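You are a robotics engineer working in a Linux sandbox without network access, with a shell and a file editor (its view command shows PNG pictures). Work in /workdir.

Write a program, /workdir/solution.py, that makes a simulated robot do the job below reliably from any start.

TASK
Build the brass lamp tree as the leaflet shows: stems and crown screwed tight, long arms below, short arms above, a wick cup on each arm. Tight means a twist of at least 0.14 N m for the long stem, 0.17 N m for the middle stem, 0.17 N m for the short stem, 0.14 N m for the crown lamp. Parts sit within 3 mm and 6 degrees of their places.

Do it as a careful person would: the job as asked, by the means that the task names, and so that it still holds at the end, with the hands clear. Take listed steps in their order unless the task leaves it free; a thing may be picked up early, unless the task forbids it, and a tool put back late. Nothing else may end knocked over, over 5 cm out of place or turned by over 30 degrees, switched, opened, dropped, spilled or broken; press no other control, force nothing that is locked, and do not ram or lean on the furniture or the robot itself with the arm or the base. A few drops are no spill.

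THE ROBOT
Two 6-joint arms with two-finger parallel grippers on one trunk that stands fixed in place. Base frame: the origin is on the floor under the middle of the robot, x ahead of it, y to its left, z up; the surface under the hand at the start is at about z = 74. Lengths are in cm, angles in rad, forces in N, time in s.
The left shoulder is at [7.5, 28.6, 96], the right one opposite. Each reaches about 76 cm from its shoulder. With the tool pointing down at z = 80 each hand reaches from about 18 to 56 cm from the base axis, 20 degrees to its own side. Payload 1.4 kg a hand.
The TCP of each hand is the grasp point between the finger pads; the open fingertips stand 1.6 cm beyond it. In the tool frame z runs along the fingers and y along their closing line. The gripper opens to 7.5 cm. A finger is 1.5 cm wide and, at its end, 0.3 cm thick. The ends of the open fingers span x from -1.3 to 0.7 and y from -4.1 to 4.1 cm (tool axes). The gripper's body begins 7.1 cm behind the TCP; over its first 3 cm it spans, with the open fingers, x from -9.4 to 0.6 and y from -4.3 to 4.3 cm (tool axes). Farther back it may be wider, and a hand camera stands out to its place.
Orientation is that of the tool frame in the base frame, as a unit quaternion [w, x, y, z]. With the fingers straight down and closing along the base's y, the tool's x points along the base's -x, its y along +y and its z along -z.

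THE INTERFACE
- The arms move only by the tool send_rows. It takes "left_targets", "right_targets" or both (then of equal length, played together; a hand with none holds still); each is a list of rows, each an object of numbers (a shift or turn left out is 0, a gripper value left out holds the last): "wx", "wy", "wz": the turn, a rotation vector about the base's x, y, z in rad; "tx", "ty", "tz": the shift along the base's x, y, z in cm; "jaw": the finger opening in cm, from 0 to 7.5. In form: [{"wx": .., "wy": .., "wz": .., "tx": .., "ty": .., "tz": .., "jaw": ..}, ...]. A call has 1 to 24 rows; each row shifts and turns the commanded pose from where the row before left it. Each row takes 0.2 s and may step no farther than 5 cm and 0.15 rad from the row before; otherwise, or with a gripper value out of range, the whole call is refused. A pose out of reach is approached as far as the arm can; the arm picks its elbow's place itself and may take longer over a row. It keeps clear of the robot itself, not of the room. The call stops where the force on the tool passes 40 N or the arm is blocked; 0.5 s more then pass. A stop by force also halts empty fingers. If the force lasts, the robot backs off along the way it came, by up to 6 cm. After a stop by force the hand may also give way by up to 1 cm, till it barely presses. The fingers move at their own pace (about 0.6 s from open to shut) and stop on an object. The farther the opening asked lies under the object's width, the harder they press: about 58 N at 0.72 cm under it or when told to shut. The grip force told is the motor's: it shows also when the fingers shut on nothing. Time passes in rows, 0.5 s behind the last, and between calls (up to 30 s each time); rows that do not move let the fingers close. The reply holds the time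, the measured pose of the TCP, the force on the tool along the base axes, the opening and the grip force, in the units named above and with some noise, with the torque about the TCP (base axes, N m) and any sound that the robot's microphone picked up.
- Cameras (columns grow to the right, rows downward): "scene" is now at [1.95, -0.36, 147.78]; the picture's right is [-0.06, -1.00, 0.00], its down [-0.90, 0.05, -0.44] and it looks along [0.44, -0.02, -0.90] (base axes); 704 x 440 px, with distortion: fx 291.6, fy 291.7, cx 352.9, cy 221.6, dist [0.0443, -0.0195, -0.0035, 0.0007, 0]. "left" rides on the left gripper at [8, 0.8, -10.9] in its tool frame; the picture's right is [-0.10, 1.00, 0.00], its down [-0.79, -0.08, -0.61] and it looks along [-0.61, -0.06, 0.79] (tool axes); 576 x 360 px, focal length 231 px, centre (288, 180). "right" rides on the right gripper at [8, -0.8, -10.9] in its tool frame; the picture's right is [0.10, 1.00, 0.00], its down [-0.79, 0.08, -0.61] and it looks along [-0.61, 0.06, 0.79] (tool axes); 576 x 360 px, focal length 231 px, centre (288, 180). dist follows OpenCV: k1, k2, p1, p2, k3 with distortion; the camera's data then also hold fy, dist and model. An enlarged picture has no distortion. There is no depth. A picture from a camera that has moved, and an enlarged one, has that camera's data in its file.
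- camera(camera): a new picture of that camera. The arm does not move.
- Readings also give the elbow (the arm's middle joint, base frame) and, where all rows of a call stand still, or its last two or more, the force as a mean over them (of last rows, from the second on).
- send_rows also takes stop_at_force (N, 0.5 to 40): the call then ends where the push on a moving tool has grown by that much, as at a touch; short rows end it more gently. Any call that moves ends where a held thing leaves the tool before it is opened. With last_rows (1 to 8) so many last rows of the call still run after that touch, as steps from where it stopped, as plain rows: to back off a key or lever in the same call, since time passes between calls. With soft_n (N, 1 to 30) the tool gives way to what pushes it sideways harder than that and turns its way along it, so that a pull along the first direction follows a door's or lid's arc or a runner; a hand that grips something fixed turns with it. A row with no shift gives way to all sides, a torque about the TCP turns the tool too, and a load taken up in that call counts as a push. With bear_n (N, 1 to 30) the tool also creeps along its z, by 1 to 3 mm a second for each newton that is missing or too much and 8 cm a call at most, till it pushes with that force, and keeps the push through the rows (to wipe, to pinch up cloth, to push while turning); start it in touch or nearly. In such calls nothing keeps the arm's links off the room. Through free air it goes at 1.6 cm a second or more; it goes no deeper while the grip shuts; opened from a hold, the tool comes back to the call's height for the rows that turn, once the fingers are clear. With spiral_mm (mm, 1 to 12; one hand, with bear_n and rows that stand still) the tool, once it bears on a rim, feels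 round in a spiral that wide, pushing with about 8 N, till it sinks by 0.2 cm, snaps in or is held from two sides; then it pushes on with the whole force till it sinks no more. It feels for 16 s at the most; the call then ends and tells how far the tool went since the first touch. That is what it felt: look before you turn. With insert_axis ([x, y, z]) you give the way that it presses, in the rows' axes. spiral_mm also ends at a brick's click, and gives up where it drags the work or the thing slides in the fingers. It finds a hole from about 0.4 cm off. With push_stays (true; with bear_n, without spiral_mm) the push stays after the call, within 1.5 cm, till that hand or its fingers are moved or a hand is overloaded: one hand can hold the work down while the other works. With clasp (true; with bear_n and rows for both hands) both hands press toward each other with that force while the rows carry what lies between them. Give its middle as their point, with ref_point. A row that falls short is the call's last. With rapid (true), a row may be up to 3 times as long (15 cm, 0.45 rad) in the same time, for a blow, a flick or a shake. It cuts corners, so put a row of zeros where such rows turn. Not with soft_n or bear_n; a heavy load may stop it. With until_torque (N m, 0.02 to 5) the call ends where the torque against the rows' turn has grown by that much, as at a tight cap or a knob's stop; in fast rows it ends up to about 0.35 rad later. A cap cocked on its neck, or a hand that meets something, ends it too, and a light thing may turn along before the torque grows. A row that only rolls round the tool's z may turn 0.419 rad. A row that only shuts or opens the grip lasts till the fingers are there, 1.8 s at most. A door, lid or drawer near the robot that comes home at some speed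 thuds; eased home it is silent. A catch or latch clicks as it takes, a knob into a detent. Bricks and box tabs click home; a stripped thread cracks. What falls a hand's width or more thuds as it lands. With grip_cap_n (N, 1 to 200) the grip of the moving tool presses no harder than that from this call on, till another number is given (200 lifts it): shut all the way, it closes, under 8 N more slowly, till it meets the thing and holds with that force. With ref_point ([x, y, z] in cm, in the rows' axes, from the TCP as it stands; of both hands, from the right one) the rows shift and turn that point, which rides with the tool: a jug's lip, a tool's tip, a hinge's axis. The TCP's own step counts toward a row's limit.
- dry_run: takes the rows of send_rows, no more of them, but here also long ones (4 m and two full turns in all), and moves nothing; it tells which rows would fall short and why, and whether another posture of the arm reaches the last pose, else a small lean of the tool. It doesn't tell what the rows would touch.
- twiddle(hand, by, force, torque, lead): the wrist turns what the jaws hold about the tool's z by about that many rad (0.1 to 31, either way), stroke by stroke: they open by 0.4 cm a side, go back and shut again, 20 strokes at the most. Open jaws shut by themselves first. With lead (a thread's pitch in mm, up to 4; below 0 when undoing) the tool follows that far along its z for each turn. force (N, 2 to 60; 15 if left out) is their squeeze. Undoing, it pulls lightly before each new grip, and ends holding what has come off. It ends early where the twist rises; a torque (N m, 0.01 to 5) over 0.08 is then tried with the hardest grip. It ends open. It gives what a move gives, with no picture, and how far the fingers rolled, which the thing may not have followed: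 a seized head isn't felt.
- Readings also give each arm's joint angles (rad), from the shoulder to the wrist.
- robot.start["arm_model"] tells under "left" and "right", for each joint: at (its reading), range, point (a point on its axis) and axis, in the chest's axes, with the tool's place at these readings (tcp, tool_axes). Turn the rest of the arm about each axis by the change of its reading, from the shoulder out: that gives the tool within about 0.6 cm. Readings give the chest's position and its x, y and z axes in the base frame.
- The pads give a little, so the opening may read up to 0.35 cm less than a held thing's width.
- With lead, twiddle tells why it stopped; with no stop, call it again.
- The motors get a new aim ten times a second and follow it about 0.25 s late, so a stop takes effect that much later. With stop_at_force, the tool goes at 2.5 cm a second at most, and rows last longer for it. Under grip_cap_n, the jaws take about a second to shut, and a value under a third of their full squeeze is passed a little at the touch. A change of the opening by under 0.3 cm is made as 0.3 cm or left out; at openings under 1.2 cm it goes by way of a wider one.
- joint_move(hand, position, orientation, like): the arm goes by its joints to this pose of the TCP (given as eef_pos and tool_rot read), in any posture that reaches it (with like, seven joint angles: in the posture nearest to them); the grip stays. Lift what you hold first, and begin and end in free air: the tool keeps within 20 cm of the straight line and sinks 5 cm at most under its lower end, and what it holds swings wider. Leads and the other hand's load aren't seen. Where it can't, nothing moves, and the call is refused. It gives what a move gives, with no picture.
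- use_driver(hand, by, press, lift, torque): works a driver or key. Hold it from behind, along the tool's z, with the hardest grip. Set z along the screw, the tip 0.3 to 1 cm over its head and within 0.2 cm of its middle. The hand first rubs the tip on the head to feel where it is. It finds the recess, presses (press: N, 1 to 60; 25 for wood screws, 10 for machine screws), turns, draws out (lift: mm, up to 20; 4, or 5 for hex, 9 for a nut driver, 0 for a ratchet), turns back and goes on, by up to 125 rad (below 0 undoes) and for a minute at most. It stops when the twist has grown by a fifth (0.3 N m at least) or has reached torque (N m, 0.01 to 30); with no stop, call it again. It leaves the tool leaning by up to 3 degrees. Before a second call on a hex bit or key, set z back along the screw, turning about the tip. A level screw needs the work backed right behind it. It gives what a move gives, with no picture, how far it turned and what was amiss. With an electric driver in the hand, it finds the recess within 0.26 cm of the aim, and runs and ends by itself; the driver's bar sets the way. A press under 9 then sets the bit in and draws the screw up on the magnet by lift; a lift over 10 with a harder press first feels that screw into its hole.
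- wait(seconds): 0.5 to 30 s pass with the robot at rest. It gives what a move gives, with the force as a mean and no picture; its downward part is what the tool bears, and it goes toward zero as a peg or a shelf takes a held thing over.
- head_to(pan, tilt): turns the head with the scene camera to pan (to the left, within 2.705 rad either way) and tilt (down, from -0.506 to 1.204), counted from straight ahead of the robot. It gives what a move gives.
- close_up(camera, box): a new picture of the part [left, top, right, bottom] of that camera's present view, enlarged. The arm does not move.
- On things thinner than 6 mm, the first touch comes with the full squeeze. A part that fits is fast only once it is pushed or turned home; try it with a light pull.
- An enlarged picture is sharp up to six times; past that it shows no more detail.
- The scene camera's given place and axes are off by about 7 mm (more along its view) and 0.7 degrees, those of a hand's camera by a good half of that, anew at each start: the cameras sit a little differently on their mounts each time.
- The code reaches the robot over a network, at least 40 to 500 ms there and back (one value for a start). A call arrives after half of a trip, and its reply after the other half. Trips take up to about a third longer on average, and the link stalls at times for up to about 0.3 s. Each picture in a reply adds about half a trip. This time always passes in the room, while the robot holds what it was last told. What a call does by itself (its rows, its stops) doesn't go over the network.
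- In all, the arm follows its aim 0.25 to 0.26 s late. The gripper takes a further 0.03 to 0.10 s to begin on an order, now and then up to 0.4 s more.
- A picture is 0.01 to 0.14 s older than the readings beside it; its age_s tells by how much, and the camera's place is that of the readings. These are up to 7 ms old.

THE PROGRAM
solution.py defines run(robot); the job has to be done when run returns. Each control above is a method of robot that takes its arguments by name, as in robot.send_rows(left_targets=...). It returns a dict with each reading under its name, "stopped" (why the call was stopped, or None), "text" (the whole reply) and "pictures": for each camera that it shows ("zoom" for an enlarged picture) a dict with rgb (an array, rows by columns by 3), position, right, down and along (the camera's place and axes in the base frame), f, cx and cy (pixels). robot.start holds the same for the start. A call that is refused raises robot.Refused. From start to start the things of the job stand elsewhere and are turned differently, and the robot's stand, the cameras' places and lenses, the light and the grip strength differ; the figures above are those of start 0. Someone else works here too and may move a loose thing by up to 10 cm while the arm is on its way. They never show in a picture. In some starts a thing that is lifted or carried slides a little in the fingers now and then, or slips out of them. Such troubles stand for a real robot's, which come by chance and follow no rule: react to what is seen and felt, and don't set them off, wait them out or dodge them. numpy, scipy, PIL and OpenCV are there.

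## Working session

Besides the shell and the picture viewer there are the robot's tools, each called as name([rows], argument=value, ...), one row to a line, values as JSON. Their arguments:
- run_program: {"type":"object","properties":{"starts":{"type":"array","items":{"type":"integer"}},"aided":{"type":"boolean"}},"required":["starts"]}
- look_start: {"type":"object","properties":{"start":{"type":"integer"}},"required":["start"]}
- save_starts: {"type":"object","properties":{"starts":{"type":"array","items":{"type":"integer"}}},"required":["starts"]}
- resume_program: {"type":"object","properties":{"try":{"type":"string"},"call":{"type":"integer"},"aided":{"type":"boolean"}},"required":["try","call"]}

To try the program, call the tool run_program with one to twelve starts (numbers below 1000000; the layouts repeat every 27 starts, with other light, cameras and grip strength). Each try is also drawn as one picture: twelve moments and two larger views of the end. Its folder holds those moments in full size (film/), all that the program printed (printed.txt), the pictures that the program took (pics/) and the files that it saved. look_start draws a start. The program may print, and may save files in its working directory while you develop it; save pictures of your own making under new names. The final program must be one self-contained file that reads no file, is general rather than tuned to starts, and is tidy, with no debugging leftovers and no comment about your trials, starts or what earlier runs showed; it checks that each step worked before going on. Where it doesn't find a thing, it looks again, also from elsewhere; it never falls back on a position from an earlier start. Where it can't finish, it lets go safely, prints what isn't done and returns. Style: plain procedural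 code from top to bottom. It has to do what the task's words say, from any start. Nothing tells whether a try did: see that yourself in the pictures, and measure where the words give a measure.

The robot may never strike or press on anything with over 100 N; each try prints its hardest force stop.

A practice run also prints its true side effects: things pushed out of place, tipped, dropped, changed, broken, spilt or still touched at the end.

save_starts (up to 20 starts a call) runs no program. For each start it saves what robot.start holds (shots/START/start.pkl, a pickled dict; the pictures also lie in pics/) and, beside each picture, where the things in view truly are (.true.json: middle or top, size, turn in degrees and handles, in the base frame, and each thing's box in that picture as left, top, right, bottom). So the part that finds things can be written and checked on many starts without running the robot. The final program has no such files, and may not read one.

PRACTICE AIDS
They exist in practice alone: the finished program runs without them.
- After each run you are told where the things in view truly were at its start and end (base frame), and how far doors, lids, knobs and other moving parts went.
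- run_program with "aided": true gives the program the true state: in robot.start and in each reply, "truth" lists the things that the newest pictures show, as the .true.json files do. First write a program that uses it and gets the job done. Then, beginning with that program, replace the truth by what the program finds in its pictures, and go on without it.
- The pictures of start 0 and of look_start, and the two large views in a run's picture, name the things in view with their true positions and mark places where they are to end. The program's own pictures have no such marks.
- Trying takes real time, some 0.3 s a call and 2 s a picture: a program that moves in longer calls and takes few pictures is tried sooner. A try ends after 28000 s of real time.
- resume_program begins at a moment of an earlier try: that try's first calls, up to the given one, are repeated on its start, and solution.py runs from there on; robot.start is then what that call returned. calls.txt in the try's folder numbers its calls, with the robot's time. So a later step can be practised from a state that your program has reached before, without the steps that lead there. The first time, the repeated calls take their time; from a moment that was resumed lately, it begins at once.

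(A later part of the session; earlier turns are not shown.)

```bash
cd /workdir && cat src/35_arms.py src/60_motion.py src/65_look.py
```

```text
# ---------------------------------------------------------------- the robot's arms
# Joints: base turn, shoulder, elbow, wrist pitch, wrist yaw, roll.

LOWEST = np.array([-2.5, -1.536, 0.30, -1.536, -1.536, -2.059])
HIGHEST = np.array([2.5, 2.06, 3.054, 1.536, 1.536, 2.059])
UPPER_ARM, FOREARM, FOREARM_BEND, WRIST = 26.4, 25.224, 0.2402, 7.4
WRIST_TO_TCP = np.array([4.4, 0, 16.63])
JOINT_AXES = np.array([(0, 0, 1), (0, 1, 0), (0, 1, 0), (0, 1, 0), (-1, 0, 0), (0, 0, 1)], float)
SHOULDERS = {side: shift(6, 30 * sign, 96) for side, sign in SIDE.items()}
WIDE_OPEN = 7.5


def links(base, q):
    """The frames of the six joints and of the tool."""
    q = np.asarray(q, float)
    frames = [base @ turn(2, q[..., 0])]
    for step in (shift(2, 0, 0) @ turn(1, q[..., 1]), shift(0, 0, UPPER_ARM) @ turn(1, q[..., 2] - FOREARM_BEND),
                 shift(0, 0, FOREARM) @ turn(1, q[..., 3] + FOREARM_BEND), shift(0, 0, WRIST) @ turn(0, -q[..., 4]),
                 turn(2, q[..., 5]), shift(*WRIST_TO_TCP)):
        frames.append(frames[-1] @ step)
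    return frames


def forward(base, q):
    return links(base, q)[-1]


def joints_for(base, T):
    """Joint angles for a tool pose; out of reach, the elbow's angle falls below its range."""
    T = inverse(base) @ T
    wrist = T[..., :3, 3] - T[..., :3, :3] @ WRIST_TO_TCP
    azimuth = np.arctan2(wrist[..., 1], wrist[..., 0])
    R = turn(2, -azimuth) @ T
    pitch = np.arctan2(R[..., 0, 2], R[..., 2, 2]) % (2 * np.pi)
    out, up = norm(wrist[..., :2]) - 2 - WRIST * np.sin(pitch), wrist[..., 2] - WRIST * np.cos(pitch)
    cosine = (out ** 2 + up ** 2 - UPPER_ARM ** 2 - FOREARM ** 2) / (2 * UPPER_ARM * FOREARM)
    bend = np.arccos(np.clip(cosine, -1, 1)) - np.maximum(cosine - 1, 0)
    shoulder = np.arctan2(out, up) - np.arctan2(FOREARM * np.sin(bend), UPPER_ARM + FOREARM * np.cos(bend))
    return np.stack([azimuth, shoulder, bend + FOREARM_BEND, pitch - shoulder - bend - FOREARM_BEND,
                     np.arcsin(np.clip(R[..., 1, 2], -1, 1)), np.arctan2(R[..., 1, 0], R[..., 1, 1])], -1)


def jacobian(base, q):
    frames = links(base, q)
    axes = [frame[..., :3, :3] @ axis for frame, axis in zip(frames, JOINT_AXES)]
    return np.stack([np.concatenate([np.cross(axis, (frames[-1] - frame)[..., :3, 3]), axis], -1)
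                     for frame, axis in zip(frames, axes)], -1)


def finger_balls():
    """Balls (x, y, z, radius) that fill a shut finger on the tool's +y side."""
    balls = []
    for z in (1.45, 1.1, 0.7, 0.25, -0.3, -0.95, -1.7, -2.6, -3.7, -5.0, -6.4):
        radius = np.interp(z, (-5, -2.9, -1.35, 1.5), (1.05, 0.62, 0.34, 0.15))
        back = np.interp(z, (-5, -4, -3, 0.12, 1.55), (-9.4, -6.3, -4.6, -1.85, -0.65))
        xs = np.linspace(back + radius, 0.68 - radius, int((0.68 - back) / (2 * radius + 0.08)) + 1)
        balls += [(x, radius, z, radius) for x in xs]
    return np.array(balls)


FINGER_BALLS = finger_balls()
PALM_BALLS = np.array([(x, y, -8.3, 1.4) for x in np.linspace(-8.2, -0.7, 5) for y in np.linspace(-3.1, 3.1, 4)]
                      + [(-4.4, 0, z, 3.1) for z in (-10.5, -13)] + [(-4.4, 0, -16.6, 3.8)]
                      + [(x, 0, -11.8, 1.1) for x in np.arange(-0.5, 7, 1.4)] + [(8.2, 0, -11.7, 2.5)])
LINK_BALLS = {1: np.array([(0, 0, z, 4.8) for z in np.arange(2, 28, 4.0)]),
              2: np.array([(-5.8 * (1 - z / FOREARM), 0, z, 4.3) for z in np.arange(1, 26, 3.0)]),
              3: np.array([(0, 0, 3.7, 3.9), (-3.8, 0, 3.5, 3.4), (-4, 0, WRIST, 3.5), (-7, 0, WRIST, 3.5)])}
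FINGER_EDGE = np.array([(-4.5, 0.16, -2.99), (-1.79, 0, 0.12), (-0.66, 0.01, 1.46), (-0.49, 0.01, 1.57),
                        (0.48, 0.01, 1.55), (0.59, 0.24, 1.48), (0.69, 0.67, -1.35), (0.76, 1.24, -2.93),
                        (0.78, 2.1, -5.04)])


def gripper_balls(jaw):
    finger = FINGER_BALLS + np.asarray(jaw)[..., None, None] * [0, 0.5, 0, 0]
    palm = np.broadcast_to(PALM_BALLS, np.shape(jaw) + PALM_BALLS.shape)
    return np.concatenate([finger, finger * [1, -1, 1, 1], palm], -2)


def carry_balls(T, balls):
    centres = apply(T, balls[..., :3])
    return np.concatenate([centres, np.broadcast_to(balls[..., 3:], centres.shape[:-1] + (1,))], -1)


def arm_balls(base, q):
    frames = links(base, q)
    return np.concatenate([carry_balls(frames[k], balls) for k, balls in LINK_BALLS.items()], -2)


def ball_shape(balls):
    centre = balls[:, :3].mean(0)
    return {"solids": [], "balls": balls, "middle": centre, "radius": np.max(norm(balls[:, :3] - centre) + balls[:, 3]),
            "box": np.array([(balls[:, :3] - balls[:, 3:]).min(0), (balls[:, :3] + balls[:, 3:]).max(0)])}


def finger_outlines():
    """The edges of the open fingers that stand out against the room in their own camera."""
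    rows = []
    for mirror in ((1, 1, 1), (1, -1, 1)):
        line = (FINGER_EDGE + [0, WIDE_OPEN / 2, 0]) * mirror
        rows += [edge_rows(a + fractions(norm(b - a), 0.15)[:, None] * (b - a), unit(b - a), UP, -UP)
                 for a, b in zip(line, line[1:])]
    return {"solids": [], "edges": np.vstack(rows), "middle": np.zeros(3), "radius": 8}


def camera_mount(side):
    along, right = unit([-0.609, -0.0595 * SIDE[side], 0.791]), unit([-0.0972 * SIDE[side], 0.9953, 0])
    down = unit(np.cross(along, right))
    return pose(np.c_[np.cross(down, along), down, along], (8.0, 0.78 * SIDE[side], -10.93))


# ---------------------------------------------------------------- moving the arms
# An arm's errors are the offsets of its joints' readings, the shift and turn of its shoulder, and how much
# each joint sags. Besides, friction leaves each joint short of its aim by bias + way * friction, which is
# added to the aims and learnt anew from every move.

USUAL_ERRORS = np.r_[0, 0, 0, 0, 0, -0.01, 0, 0, -0.1, 0, -0.013, 0, 0, 2.2e-4, 0.4e-4, 5.4e-4, 8e-4, 0]
ERROR_SPREADS = np.r_[0.007, 0.004, 0.005, 0.04, 0.03, 0.04, 1.4, 1, 0.3, 0.004, 0.005, 0.015, np.full(6, 1e-4)]
FRICTION = np.array([0.006, 0.027, 0.021, 0.017, 0.015, 0.013])
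STIFFNESS = np.array([8000, 8000, 5500, 1000, 1000, 1000])
JOINT_SCATTER = np.array([0.002, 0.0025, 0.003, 0.002, 0.0015, 0.002])
PARKED = {side: np.array([1.5 * sign, 0, 1.55, 1.3, 0, 0]) for side, sign in SIDE.items()}


def check(worked, trouble):
    """A step that fails raises RuntimeError; the robot then looks again and plans anew."""
    if not worked:
        raise RuntimeError(trouble)


def read_joints(reply, side):
    """Joint angles, made finer with the tool pose that is read beside them."""
    j, s = reply[side + "_joint angles"], SIDE[side]
    q = np.array([-s * j[0], j[1], j[3], j[4], s * (j[5] - np.pi / 2), -s * j[6]])
    T = pose(Rotation.from_quat(np.roll(reply[side + "_tool_rot"], -1)).as_matrix(), reply[side + "_eef_pos"])
    weights = np.repeat([0.06, 0.6], 3)
    J = jacobian(SHOULDERS[side], q) * weights[:, None]
    return q + np.linalg.solve(J.T @ J + np.eye(6), J.T @ (weights * difference(T, forward(SHOULDERS[side], q))))


def jacobian_at(base, q, point):
    """How the joints move and turn a point of the tool."""
    J = jacobian(base, q)
    J[:3] += np.cross(J[3:].T, forward(base, q)[:3, :3] @ point).T
    return J


def sag_levers(q):
    return -jacobian_at(np.eye(4), q, (-4, 0, -9))[2]


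def make_hand(robot, side):
    """A hand is the frame of its tool, with all that is known of its arm."""
    hand = {"robot": robot, "side": side, "parent": None, "held": None, "errors": USUAL_ERRORS.copy(),
            "bias": np.zeros(6), "friction": FRICTION.copy(), "reply": robot.start,
            "aim": forward(SHOULDERS[side], read_joints(robot.start, side))}
    hand["camera"] = {"T": camera_mount(side), "parent": hand, "name": side, "lens": robot.start["pictures"][side]}
    reset_base(hand)
    return hand


def reset_base(hand):
    """Drops the correction that pictures gave for the place where the hand was."""
    hand["base"] = nudged(SHOULDERS[hand["side"]], hand["errors"][6:12])
    take_readings(hand, hand["reply"])


def take_readings(hand, reply):
    read = read_joints(reply, hand["side"])
    offset = hand["errors"][:6] + hand["errors"][12:] * sag_levers(read)
    hand.update(q=read + offset, offset=offset, jaw=reply[hand["side"] + "_gripper_width"], reply=reply)
    hand["T"] = forward(hand["base"], hand["q"])
    arm = carry_balls(inverse(hand["T"]), arm_balls(hand["base"], hand["q"]))
    hand["shape"] = ball_shape(np.vstack([gripper_balls(hand["jaw"]), arm]))


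def learn_errors(hand, sightings):
    """Fits the arm's errors to sightings: joint readings, the tool's true pose and its covariance."""
    for _ in range(5):
        errors = hand["errors"]
        base = nudged(SHOULDERS[hand["side"]], errors[6:12])
        hessian = np.diag(ERROR_SPREADS ** -2)
        gradient = hessian @ (USUAL_ERRORS - errors)
        for read, T, covariance in sightings:
            q = read + errors[:6] + errors[12:] * sag_levers(read)
            J, by_base = jacobian(base, q), np.eye(6)
            by_base[:3, 3:] = np.cross(np.eye(3), T[:3, 3] - base[:3, 3]).T
            A = np.hstack([J, by_base, J * sag_levers(read)])
            miss = difference(T, forward(base, q))
            weight = np.linalg.inv(2 * covariance + np.diag(np.repeat([0.07, 0.003], 3) ** 2))
            weight /= np.sqrt(1 + miss @ weight @ miss / 12)
            hessian, gradient = hessian + A.T @ weight @ A, gradient + A.T @ weight @ miss
        hand["errors"] = errors + np.linalg.solve(hessian, gradient)
    reset_base(hand)


def joint_room(hand, q):
    """How far the nearest joint is from the end of its range."""
    return np.minimum(q - hand["offset"] - LOWEST, HIGHEST + hand["offset"] - q).min(-1)


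def send(hand, steps, **options):
    """Sends the tool's aim through poses, and the jaws to openings. Tells why it was stopped, if it was."""
    for first in range(0, len(steps), 24):
        rows = []
        for step in steps[first:first + 24]:
            if np.ndim(step):
                rows.append(dict(zip(("tx", "ty", "tz", "wx", "wy", "wz"), difference(step, hand["aim"]).tolist())))
                hand["aim"] = step
            else:
                rows.append({"jaw": float(step)})
        take_readings(hand, hand["robot"].send_rows(**{hand["side"] + "_targets": rows}, **options))
        if hand["reply"]["stopped"]:
            hand["aim"] = forward(SHOULDERS[hand["side"]], hand["q"] - hand["offset"])
            return hand["reply"]["stopped"]
    return None


def aims_through(hand, corners, pace=1.0):
    """Aims of the tool, a row apart, that take the joints' aims along straight lines through these corners."""
    base, aims = SHOULDERS[hand["side"]], []
    corners = np.clip([joints_for(base, hand["aim"]), *(corners - hand["offset"])], LOWEST - [0, 0, 0.05, 0, 0, 0], HIGHEST)
    for a, b in zip(corners, corners[1:]):
        J = jacobian(base, np.linspace(a, b, 9))
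        count = int(max(norm(J[:, :3] @ (b - a)).max() / 4.6, norm(J[:, 3:] @ (b - a)).max() / 0.14) / pace) + 1
        aims += list(forward(base, np.linspace(a, b, count + 1)[1:]))
    return aims


def droop(hand, q, carrying=True):
    """How far the aims must lie from the joints to bear the arm and its load."""
    weight = WEIGHTS[hand["held"]["kind"]] * carrying if hand["held"] else 0
    return hand["bias"] + weight * jacobian(hand["base"], q)[2] / STIFFNESS


def follow(hand, path, pace=1.0, free=True, carrying=True, before=(), **options):
    """Moves the joints through a path, making up for their friction; free says that the tool touches nothing."""
    corners, here, way = [], hand["q"], np.full(6, np.nan)
    for q in path:
        last_way, way = way, np.sign(q - here) * (abs(q - here) > 0.0005)
        lag = droop(hand, q, carrying) + way * hand["friction"]
        if np.any(way != last_way):
            corners.append(here + lag)
        corners.append(q + lag)
        swept, here = abs(q - here), q
    check(not send(hand, [*before, *aims_through(hand, corners, pace)], rapid=pace > 1, **options),
          "the " + hand["side"] + " arm was stopped")
    if free:
        surprise = np.clip(here - hand["q"], -0.03, 0.03) * abs(way) * np.where(swept > 0.015, 0.8, 0.6)
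        friction = np.clip(hand["friction"] + 0.35 * surprise * way, 0.5 * FRICTION, 1.8 * FRICTION)
        hand["bias"] = np.clip(hand["bias"] + surprise - way * (friction - hand["friction"]), -0.06, 0.06)
        hand["friction"] = friction


def glide(hand, goal, pace=0.3, **options):
    """Takes the tool straight to a pose."""
    step = difference(goal, hand["T"])
    count = int(max(norm(step[:3]) / 2, norm(step[3:]) / 0.13)) + 1
    follow(hand, [joints_for(hand["base"], nudged(hand["T"], step * (k + 1) / count)) for k in range(count)], pace, **options)


def set_jaws(hand, jaw, **options):
    """Aims the joints at where they stand, so that the arm neither presses nor springs, and moves the jaws."""
    aims = aims_through(hand, [hand["q"] + droop(hand, hand["q"], False)])
    send(hand, [*aims, aims[-1], jaw], **options)


def home_in(hand, goal, point=(0, 0, 0), within=(0.08, 0.08, 0.12), turned_within=0.012):
    """Brings the tool to a pose, most exactly at that point of it, by the joints that do it best."""
    weights = 1 / np.r_[within, np.full(3, turned_within)]
    choices = (np.arange(1, 64)[:, None] >> np.arange(6)) % 2
    for _ in range(7):
        miss = weights * difference(goal @ shift(*point), hand["T"] @ shift(*point))
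        if norm(miss[:3]) < 1 and norm(miss[3:]) < 2:
            break
        J = weights[:, None] * jacobian_at(hand["base"], hand["q"], point)
        steps = np.linalg.pinv(J * choices[:, None], 1e-3) @ miss
        cost = norm(steps @ J.T - miss) ** 2 + choices @ (0.3 * (norm(J.T) * JOINT_SCATTER) ** 2 + 0.02)
        follow(hand, [hand["q"] + np.clip(steps[np.argmin(cost)], -0.2, 0.2)])


# ---------------------------------------------------------------- looking
# The world holds the robot, its hands, the scene camera, the boards, the loose things and the tree.

# How far a thing may lie from where it is believed to be: the spreads of its shift and of its turn.
GRIP_PLAY = (0.2, 0.05, 0.2), (0.03, 0.1, 0.03)
TABLE_PLAY = (0.3, 0.3, 0.08), (0.03, 0.03, 0.1)
SEAT_PLAY = {"four-slot hub": (0.01, (0.001, 0.001, 0.05)), "three-slot hub": (0.01, (0.001, 0.001, 0.05)),
             "long arm": (0.02, 0.015), "short arm": (0.02, 0.015)}


def frames_in(world):
    hands = list(world["hands"].values())
    return world["boards"] + world["loose"] + world["tree"] + hands + [h["held"] for h in hands if h["held"]]


def pixels_in(camera, points):
    """Where points of the room lie in a camera's whole picture."""
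    lens = camera["lens"]
    local = apply(inverse(placed(camera)), points)
    flat = local[..., :2] / np.maximum(local[..., 2:], 0.1)
    square = np.minimum(norm(flat)[..., None] ** 2, 2)
    k1, k2 = lens["dist"][:2] if lens.get("dist") is not None else (0, 0)
    return lens["f"] * flat * (1 + k1 * square + k2 * square ** 2) + [lens["cx"], lens["cy"]]


def picture_size(camera):
    return np.array(camera["lens"]["rgb"].shape[1::-1])


def enlarged(world, camera, corner, size):
    corner = np.clip(corner, 0, picture_size(camera) - size)
    return world["robot"].close_up(camera=camera["name"], box=np.r_[corner, corner + size].tolist())["pictures"]["zoom"]


def view_of(world, camera, points, border=0.6):
    """An enlarged view that holds these points of the room, with a border in cm."""
    whole = picture_size(camera)
    pixels = np.clip(pixels_in(camera, points), 0, whole)
    spare = border * camera["lens"]["f"] / norm(points - placed(camera)[:3, 3]).min()
    size = whole * np.clip(np.max((np.ptp(pixels, axis=0) + 2 * spare) / whole), 1 / 6, 1)
    return make_view(enlarged(world, camera, (pixels.min(0) + pixels.max(0) - size) / 2, size), camera)


def whole_view(world, camera):
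    return make_view(world["robot"].camera(camera=camera["name"])["pictures"][camera["name"]], camera)


def overview(world):
    """One fine view of the whole table from the scene camera."""
    camera = world["scene"]
    pixels = pixels_in(camera, np.array([(x, y, TABLE) for x in (17, 86) for y in (-66, 57)]))
    pixels, size = np.clip(pixels, 0, picture_size(camera)), picture_size(camera) / 4.4
    columns, lines = (np.linspace(low, high - side, int((high - low - side) / (0.88 * side)) + 2)
                      for low, high, side in zip(pixels.min(0), pixels.max(0), size))
    return make_view(stitched([enlarged(world, camera, (u, v), size) for v in lines for u in columns]), camera)


def points_of(frame):
    return apply(placed(frame), skin(frame["shape"]))


def match(shares, counts):
    """The share of all fitted contours that met an edge."""
    return shares @ counts / max(counts.sum(), 1)


def missing_kinds(world):
    present = [frame.get("kind") for frame in frames_in(world)]
    return [kind for kind, count in KIT.items() if present.count(kind) < count]


def take_in(world, found):
    """Adds found things to the loose ones, the surest first, as far as the kit lacks them."""
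    for thing in sorted(found, key=lambda t: -t["quality"]):
        if thing["kind"] in missing_kinds(world):
            world["loose"].append(thing)


def leaflet_frame(edge):
    """A slab that leans back from the leaflet's lower edge."""
    along = (edge[1] - edge[0]) * np.sign(edge[1, 1] - edge[0, 1])
    half = norm(along) / 2 + 0.5
    return {"T": shift(*edge.mean(0)) @ turn(2, np.arctan2(-along[0], along[1])),
            "shape": make_shape([plate([(0, 0), (20, 0), (20, 30), (12, 30)], -half, half, 5)])}


def first_survey(world):
    """Finds the table, the leaflet, the boards and the parts. Returns the view that showed them."""
    view = overview(world)
    small = shrunk(view, view["f"] / 640)
    _, wood, cloth, paper = materials(small["rgb"])
    region = find_table(small, cloth, paper)[2]
    world["boards"] = find_boards(view, small, wood & region)
    take_in(world, find_parts(view, small, region, list(KIT), world["boards"], []))
    return view


def note_table(world, view):
    small = shrunk(view, view["f"] / 640)
    world["table"], edge, _ = find_table(small, *materials(small["rgb"])[2:])
    world["fixtures"] = [] if edge is None else [leaflet_frame(edge)]


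def sighting(world, hand):
    """The tool's true pose as its camera sees it among the things on the table, with the pairs that show it."""
    tool = {"T": hand["T"], "shape": hand["shape"], "read": hand["q"] - hand["offset"]}
    view = whole_view(world, dict(hand["camera"], parent=tool))
    eye = placed(view["camera"])
    seen = [f for f in world["boards"] + world["loose"]
            if in_picture(view, project(view, middle(f))[0]) and norm(middle(f) - eye[:3, 3]) < 50]
    if len(seen) < 3:
        return None
    tool["pairs"], tries = [(view, frame) for frame in seen], []
    depth = np.median([project(view, middle(frame))[1] for frame in seen])
    for roll in (0, -0.07, 0.07):
        rolled = eye @ turn(2, roll)
        tool["T"] = rolled @ inverse(hand["camera"]["T"])
        slide = likely_shifts(view, seen, [tool], 0.16 * depth, 1)[0]
        aimed = pose(swing(rolled[:3, 2] * depth + 0.7 * slide, rolled[:3, 2]) @ rolled[:3, :3], rolled[:3, 3])
        tool["T"] = aimed @ inverse(hand["camera"]["T"])
        shares, counts, covariance = fit(tool["pairs"], [belief(tool, 1, 0.05)], [tool], (0.9, 0.5, 0.3, 0.15, 0.06))
        tries.append((match(shares, counts), tool["T"], covariance))
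        if tries[-1][0] > 0.66:
            break
    share, tool["T"], tool["covariance"] = max(tries, key=lambda t: t[0])
    return tool if share > 0.52 else None


def adjust_all(world, view, tools):
    """Fits the scene camera, the things and the tools' poses to all their views together."""
    things = world["boards"] + world["loose"]
    beliefs = [belief(world["scene"], 0.5, 0.01)] + [belief(tool, 1, 0.05) for tool in tools]
    for thing in things:
        lifted = thing["kind"] in KIT and near_board(middle(thing), world["boards"], 4)
        tilt = 0.05 if lifted else 0.02 if thing["T"][2, 2] < 0.999 else 0.001
        beliefs.append(belief(thing, [2, 2, 0.3 if lifted else 0.01 + tilt], [tilt, tilt, 0.1]))
    pairs = [(view, thing) for thing in things] + [pair for tool in tools for pair in tool["pairs"]]
    fit(pairs, beliefs, things, (0.15, 0.08, 0.04))


def find_mount(world, hand):
    """Measures how a hand's camera sits, from the outlines of the open fingers."""
    camera, fingers = hand["camera"], {"T": np.eye(4), "parent": hand, "shape": finger_outlines()}
    views = [whole_view(world, camera), make_view(enlarged(world, camera, (178, 110), np.array([220, 138])), camera)]
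    given, tries = belief(camera, 0.4, 0.005), []
    for slide in likely_shifts(views[1], [fingers], [], 1.0):
        for depth in (-0.6, 0, 0.6):
            camera["T"] = moved(given[1], -slide @ hand["T"][:3, :3]) @ shift(0, 0, depth)
            shares, _, _ = fit([(view, fingers) for view in views], [given], spreads=(0.2, 0.15, 0.1, 0.05, 0.03))
            tries.append((shares.mean(), camera["T"]))
    share, best = max(tries, key=lambda t: t[0])
    camera["T"] = best if share > 0.7 else given[1]
    return share > 0.7


def refit(view, frames, free, shift_sigma, turn_sigma, others, reach=1.0):
    """Fits one free frame so that the frames lie on a view's edges, searching farther if need be."""
    pairs, given = [(view, frame) for frame in frames], belief(free, shift_sigma, turn_sigma)
    sense = -1 if any(free is link for link in lineage(view["camera"])) else 1
    axes = np.eye(3) if free.get("parent") is None else placed(free["parent"])[:3, :3]
    best = (0, given[1])
    for slide in likely_shifts(view, frames, others, reach) + [np.zeros(3)]:
        free["T"] = moved(given[1], sense * slide @ axes)
        shares, counts, _ = fit(pairs, [given], others, (0.15, 0.08, 0.04, 0.025))
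        best = max(best, (match(shares, counts) * (counts.sum() > 25), free["T"]), key=lambda b: b[0])
        if best[0] > 0.68:
            break
    free["T"] = best[1] if best[0] > 0.35 else given[1]
    return best[0]


def look_at(world, hand, thing):
    """Whether the hand's camera shows a thing about where it is believed to be; notes just where."""
    view = view_of(world, hand["camera"], points_of(thing), 1.0)
    return refit(view, [thing], thing, *(GRIP_PLAY if thing is hand["held"] else TABLE_PLAY), frames_in(world)) > 0.45


def watch(world, hand, thing, play, part):
    """Measures from all three cameras how a thing lies to the seat of a part. Tells whether it was seen."""
    others, support = frames_in(world), part["parent"]
    seat = (placed(support) @ part["seat"])[:3, 3]
    points = np.vstack([points_of(thing), seat + 3 * np.eye(3), seat - 3 * np.eye(3)])
    near = [p for p in without(world["tree"], thing) if norm(middle(p) - seat) < p["shape"]["radius"] + 5]
    beliefs = [belief(hand, 0.15, 0.003), belief(thing, *play), belief(world["tree"][0], (0.1, 0.1, 0.01), (1e-4, 1e-4, 0.01))]
    if support["kind"] in SEAT_PLAY:
        beliefs.append(belief(support, *SEAT_PLAY[support["kind"]]))
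    views = [view_of(world, hand["camera"], points)]
    refit(views[0], near, hand, 0.2, 0.003, others, 0.6)
    share = refit(views[0], [thing], thing, *play, others, 0.6)
    for camera in (world["scene"], world["hands"][OTHER[hand["side"]]]["camera"]):
        pixel = pixels_in(camera, seat)
        if np.all((pixel > 10) & (pixel < picture_size(camera) - 10)):
            view = view_of(world, dict(camera, T=placed(camera), parent=None), points)
            given = belief(view["camera"], 0.2, 0.002)
            if refit(view, near + [thing], view["camera"], 0.2, 0.002, others, 0.8) > 0.45:
                views.append(view)
                beliefs.append(given)
    before = inverse(placed(support)) @ placed(thing)  # DEV
    shares, counts, _ = fit([(view, frame) for view in views for frame in near + [thing]], beliefs, others, (0.15, 0.08, 0.04, 0.025))
    say('  watch', len(views), '%.2f' % match(shares, counts), (10 * difference(inverse(placed(support)) @ placed(thing), before)[:3]).round(1))  # DEV
    for view in views: snap(view, near + [thing], others, 'w')  # DEV
    hand["base"] = hand["T"] @ inverse(forward(np.eye(4), hand["q"]))
    return share > 0.35
```

```bash
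cd /workdir && cat src/70_plan.py
```

```text
# ---------------------------------------------------------------- planning grasps and paths
# A grasp is the tool's pose in a thing's frame. Costs count a further pick and set-down as 1.

STAND_OFF = 4.0
TRUNK = {"T": np.eye(4), "shape": make_shape([block((-10, 9), (-12, 12), (60, 160), 20)])}
HOLDS = {"long stem": (3.2, 6.17), "middle stem": (2.85, 5.17), "short stem": (3.37,), "four-slot hub": (1.2,),
         "three-slot hub": (1.2,), "crown": (2.8,), "cup": (2.59,), "foot": (3.55,)}
ARM_HOLDS = {"long arm": ((0.7, 0.95), (1.3, 1.15), (1.9, 1.2), (2.6, 1.0)), "short arm": ((0.6, 1.0), (1.2, 1.28), (1.7, 1.1))}


def sound_grasps(shape, holds, reach, shallowest):
    """Grasps round these holds, centred on what lies within reach between the pads, that bear a small error."""
    depths = np.minimum(RANDOM.uniform(-0.8, 0.3, len(holds)), 0) + shallowest
    grasps = holds @ shift(RANDOM.uniform(-0.3, 0.3, len(holds)), 0, -depths)
    x, y, z = np.moveaxis(apply(inverse(grasps), skin(shape)).astype(np.float32), -1, 0)
    inside = np.minimum(np.minimum(0.62 - x, 1.55 - z), 0.76 * (x + 1.9 - 0.85 * z))
    one, two = (np.where((inside > 0.22) & (abs(y) < reach), side * y, -9).max(1) for side in (1, -1))
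    beyond = np.maximum(y - one[:, None], -y - two[:, None])
    grazed = np.any((inside > -0.15) & (beyond > 0.1) & (beyond < 1.4), 1)
    sound = ~grazed & (one + two > 0.45) & (one + two < 5.9) & (z.min(1) > -6.3)
    return (grasps @ shift(0, (one - two) / 2, 0))[sound], (one + two)[sound]


def grasps_of(kind):
    """Many grasps of a kind, and their widths. An arm is held by its faces, or else by its pin, its tab or its edges."""
    shape, count = SHAPES[kind], 400
    if "grasps" not in shape:
        all_round, flips = turn(1, np.linspace(0, 2 * np.pi, count)), turn(2, np.pi * np.arange(count))
        if kind in ARM_HOLDS:
            families = [(shift(x, 0, z) @ flips @ all_round, 1, 1.2) for x, z in ARM_HOLDS[kind]]
            for x, z, shallowest in ((ARM_REACH[kind], 1.6, 1.3), (ARM_REACH[kind], 1.2, 1.3), (0, -1, 1.45)) * 2:
                families.append((shift(x, 0, z) @ turn(2, np.pi / 2) @ flips @ all_round, 0.8, shallowest))
            for reach in (1.1, 9) * 6:
                across = pose(at=RANDOM.choice(skin(shape), count) * [1, 0, 1]) @ flips @ all_round @ turn(0, np.pi / 2)
                families.append((across @ turn(1, RANDOM.normal(0, 0.35, count)), reach, 1.45))
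        else:
            families = [(shift(0, 0, z) @ all_round, 3, 1.2) for z in HOLDS[kind]]
        shape["grasps"] = [np.concatenate(column) for column in zip(*(sound_grasps(shape, *f) for f in families))]
    return shape["grasps"]


def grasps_for(thing):
    """A thing's grasps as it lies, their widths and costs: on a round one, the fingers close along a nearly level line."""
    grasps, widths = grasps_of(thing["kind"])
    if thing["kind"] in ARM_HOLDS:
        return grasps, widths, 0.5 * (widths > 0.52)
    spins = turn(2, np.arange(0, 2 * np.pi, 0.03))
    spins = spins[abs((placed(thing) @ spins)[:, 2, 1]) < 0.25]
    chosen = RANDOM.integers(len(grasps), size=2500)
    return RANDOM.choice(spins, 2500) @ grasps[chosen], widths[chosen], np.zeros(2500)


def obstacles(world, but=None):
    return without(world["boards"] + world["loose"] + world["tree"] + world["fixtures"] + [TRUNK], but)


def gaps(balls, frames, limit, floor=TABLE):
    """For each set of balls, its least gap to the table and the frames, up to a limit."""
    centres, radii = balls[..., :3].reshape(-1, 3), 1.1 * balls[..., 3].ravel()
    bottoms = centres[:, 2] - radii
    gap = np.minimum(bottoms - floor, limit)
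    for frame in frames:
        T, box = placed(frame), frame["shape"]["box"]
        centre, half = apply(T, box.mean(0)), abs(T[:3, :3]) @ (box[1] - box[0]) / 2 + limit
        i = np.flatnonzero(bottoms < centre[2] + half[2])
        for axis in (1, 0):
            i = i[abs(centres[i, axis] - centre[axis]) < half[axis] + radii[i]]
        if len(i):
            gap[i] = np.minimum(gap[i], shape_distance(frame["shape"], apply(inverse(T), centres[i])) - radii[i])
    return gap.reshape(balls.shape[:-1]).min(-1)


def body_balls(hand, q, jaw):
    return np.concatenate([carry_balls(forward(hand["base"], q), gripper_balls(jaw)), arm_balls(hand["base"], q)], -2)


def stations(T):
    """The poses that the tool passes on its way to and from T."""
    return [T, T @ shift(0, 0, -1.5), T @ shift(0, 0, -STAND_OFF), moved(T, 1.5 * UP), moved(T, 3.5 * UP)]


def reach_costs(hand, T):
    """How awkward each tool pose is for the arm; infinite if it can't work there."""
    q = joints_for(hand["base"], T)
    room = joint_room(hand, q)
    i = np.flatnonzero(room > 0.04)
    for passed in stations(T[i])[2::2]:
        room[i] = np.minimum(room[i], joint_room(hand, joints_for(hand["base"], passed)))
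    cost = 2 * np.maximum(0.2 - room, 0) + 0.15 * np.maximum(1.3 - q[:, 2], 0) + 0.15 * (1 + T[:, 2, 2])
    return np.where(room > 0.04, cost, np.inf)


def tightness(gap):
    return np.where(gap > 0, 0.1 / (abs(gap) + 0.11) - 0.09, np.inf)


def work_costs(hand, T, widths, frames, costs, enough=60):
    """Adds to costs what it takes to grip or let go at each tool pose, the likeliest first, until enough will do."""
    costs = costs + reach_costs(hand, T)
    order = np.argsort(costs + RANDOM.uniform(0, 0.15, len(T)))[:min(np.isfinite(costs).sum(), 3000)]
    result = np.full(len(T), np.inf)
    for first in range(0, len(order), 150):
        i = order[first:first + 150]
        gap = np.full(len(i), 1.0)
        for k in range(5):
            q = joints_for(hand["base"], stations(T[i])[k])
            gap = np.minimum(gap, gaps(body_balls(hand, q, opening_for(widths[i])), frames, 1.0))
            i, gap = i[gap > 0], gap[gap > 0]
            if not len(i):
                break
        result[i] = costs[i] + tightness(gap)
        if np.isfinite(result).sum() >= enough:
            break
    return result


def opening_for(width):
    return np.minimum(width + 1.6, WIDE_OPEN)


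def plan_carry(world, hand, thing, goals, goal_costs=0.0):
    """The cheapest way for a hand to take a thing to one of the goals."""
    frames, (grasps, widths, costs) = obstacles(world, thing), grasps_for(thing)
    taking = work_costs(hand, placed(thing) @ grasps, widths, frames, costs + thing["troubles"])
    able = np.flatnonzero(np.isfinite(taking))
    if not len(able) or not len(goals):
        return {"cost": np.inf}
    g, k = np.divmod(RANDOM.permutation(len(able) * len(goals))[:12000], len(goals))
    g = able[g]
    costs = work_costs(hand, goals[k] @ grasps[g], widths[g], frames, taking[g] + np.broadcast_to(goal_costs, len(goals))[k])
    best = np.argmin(costs)
    return {"cost": costs[best], "hand": hand, "thing": thing, "grasp": grasps[g[best]], "width": widths[g[best]],
            "goal": goals[k[best]], "choice": k[best]}


def cheapest(plans):
    return min(plans, key=lambda plan: plan["cost"], default={"cost": np.inf})


def plan_path(world, hand, goal, jaw):
    """A short path of the joints to a goal that keeps clear of everything, or None."""
    frames, start = obstacles(world) + [world["hands"][OTHER[hand["side"]]]], hand["q"]
    load = np.zeros((0, 4))
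    if hand["held"]:
        points = apply(hand["held"]["T"], skin(hand["held"]["shape"]))
        load = np.insert(points[::len(points) // 40 + 1], 3, 0.1, 1)

    def gaps_at(q):
        return gaps(np.concatenate([body_balls(hand, q, jaw), carry_balls(forward(hand["base"], q), load)], 1), frames, 2.5)

    def is_clear(a, b):
        q = np.linspace(a, b, int(abs(b - a).max() / 0.04) + 3)
        from_ends = norm(forward(hand["base"], q)[:, None, :3, 3] - forward(hand["base"], ends)[:, :3, 3])
        return np.all(gaps_at(q) >= np.minimum((0.8 * end_gaps - 0.1 + 0.2 * from_ends).min(1), 2.2))

    ends = np.array([start, goal])
    end_gaps = gaps_at(ends)
    T = forward(hand["base"], ends)
    backed = [joints_for(hand["base"], moved(T @ shift(0, 0, -back), up * UP)) for back, up in ((0, 4), (5, 0), (0, 10), (9, 4))]
    raised = [ends - [0, up, -inward, 0, 0, 0] for up, inward in ((0.12, 0), (0.3, 0), (0.5, 0.2), (0.7, 0.1))]
    mixed = start + np.clip(RANDOM.uniform(0, 1, (70, 1)) + RANDOM.normal(0, 0.25, (70, 6)), 0, 1) * (goal - start)
    mixed += RANDOM.normal(0, 0.12, (70, 6)) - RANDOM.uniform(0, 0.9, (70, 1)) ** 2 * [0, 1, -0.3, 0, 0, 0]
    nodes = np.vstack([*backed, *raised, mixed])
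    nodes = nodes[joint_room(hand, nodes) > 0.02]
    nodes = np.vstack([ends, nodes[gaps_at(nodes) > min(end_gaps.min() + 0.3, 2.2)]])
    lengths = cdist(nodes * [2, 2, 1.5, 1, 1, 0.7], nodes * [2, 2, 1.5, 1, 1, 0.7]) + 0.25
    checked = set()
    for _ in range(300):
        before, route = dijkstra(lengths, indices=0, return_predecessors=True)[1], [1]
        if before[1] < 0:
            return None
        while route[0]:
            route.insert(0, before[route[0]])
        for a, b in zip(route, route[1:]):
            if (a, b) not in checked and not is_clear(nodes[a], nodes[b]):
                lengths[a, b] = lengths[b, a] = 0
                break
            checked.add((a, b))
        else:
            return list(nodes[route[1:]])
    return None


def resting(kind, rest, spots, yaws):
    """Poses in which a kind rests on the table with its middle over those spots."""
    roll, pitch = np.radians(rest)
    R = turn(1, pitch) @ turn(0, roll)
    offset = np.r_[apply(R, SHAPES[kind]["middle"])[:2], apply(R, skin(SHAPES[kind]))[:, 2].min()]
    return shift(spots[..., 0], spots[..., 1], TABLE) @ turn(2, yaws) @ moved(R, -offset)


def free_spots(world, frames, room):
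    """Points of the table, at random, that lie so far from its edge and from the frames."""
    spots = np.c_[RANDOM.uniform((20, -52), (60, 50), (2000, 2)), np.full(2000, TABLE + 1)]
    edge = np.array([cv2.pointPolygonTest(world["table"], spot[:2].tolist(), True) for spot in spots])
    gap = np.min([shape_distance(f["shape"], apply(inverse(placed(f)), spots)) for f in frames], 0)
    return spots[(gap > room) & (edge > room)]


def spare_places(world, thing, rest):
    """Poses on the table, well away from the tree's site, in which a thing could be set down."""
    spots = free_spots(world, obstacles(world, thing), thing["shape"]["radius"] + 2)
    spots = spots[norm(spots[:, :2] - world["site"]) > 16][:300]
    return resting(thing["kind"], rest, spots, RANDOM.uniform(0, 2 * np.pi, len(spots)))


def plan_move(world, thing, grasps, widths, costs):
    """The best set-down of a thing that the builder is to take next by one of these grasps, at these costs."""
    builder, plans = world["builder"], []
    for rest in RESTS[thing["kind"]]:
        goals = spare_places(world, thing, rest)
        if len(goals):
            gap = gaps(carry_balls(goals[0] @ grasps, gripper_balls(opening_for(widths))), [], 1.0)
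            likely = np.argsort(costs + tightness(gap) + RANDOM.uniform(0, 0.3, len(gap)))[:25]
            taking = reach_costs(builder, (goals[:, None] @ grasps[likely]).reshape(-1, 4, 4)).reshape(len(goals), -1)
            after = np.minimum(np.min(taking + (costs + tightness(gap))[likely], 1), 5 - 2 * goals[:, 2, 2])
            after += 0.02 * abs(norm((goals - builder["base"])[:, :2, 3]) - 36)
            plans += [plan_carry(world, hand, thing, goals, 1 + after) for hand in world["hands"].values()]
    return cheapest(plans)


def plan_stroke(hand, part):
    """The longest run of tool poses by which a hand, from above, can turn a part clockwise."""
    grip = apply(placed(part), (0, 0, HOLDS[part["kind"]][-1]))
    x, y, _ = grip - hand["base"][:3, 3]
    angles, best = np.arctan2(y, x) + np.arange(2.3, -2.3, -0.05), []
    for lean in (0, 0.1, 0.2, 0.3):
        T = shift(*grip) @ turn(2, angles) @ turn(1, np.pi - lean) @ shift(0, 0, -0.4)
        able = joint_room(hand, joints_for(hand["base"], moved(T, 0.5 * UP))) > 0.07
        run = max(np.split(np.arange(len(T)), np.flatnonzero(~able)), key=len)[1:]
        best = T[run] if len(run) > len(best) + 4 else best
    check(len(best) > 20, "the hand can't turn the " + part["kind"])
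    return best
```

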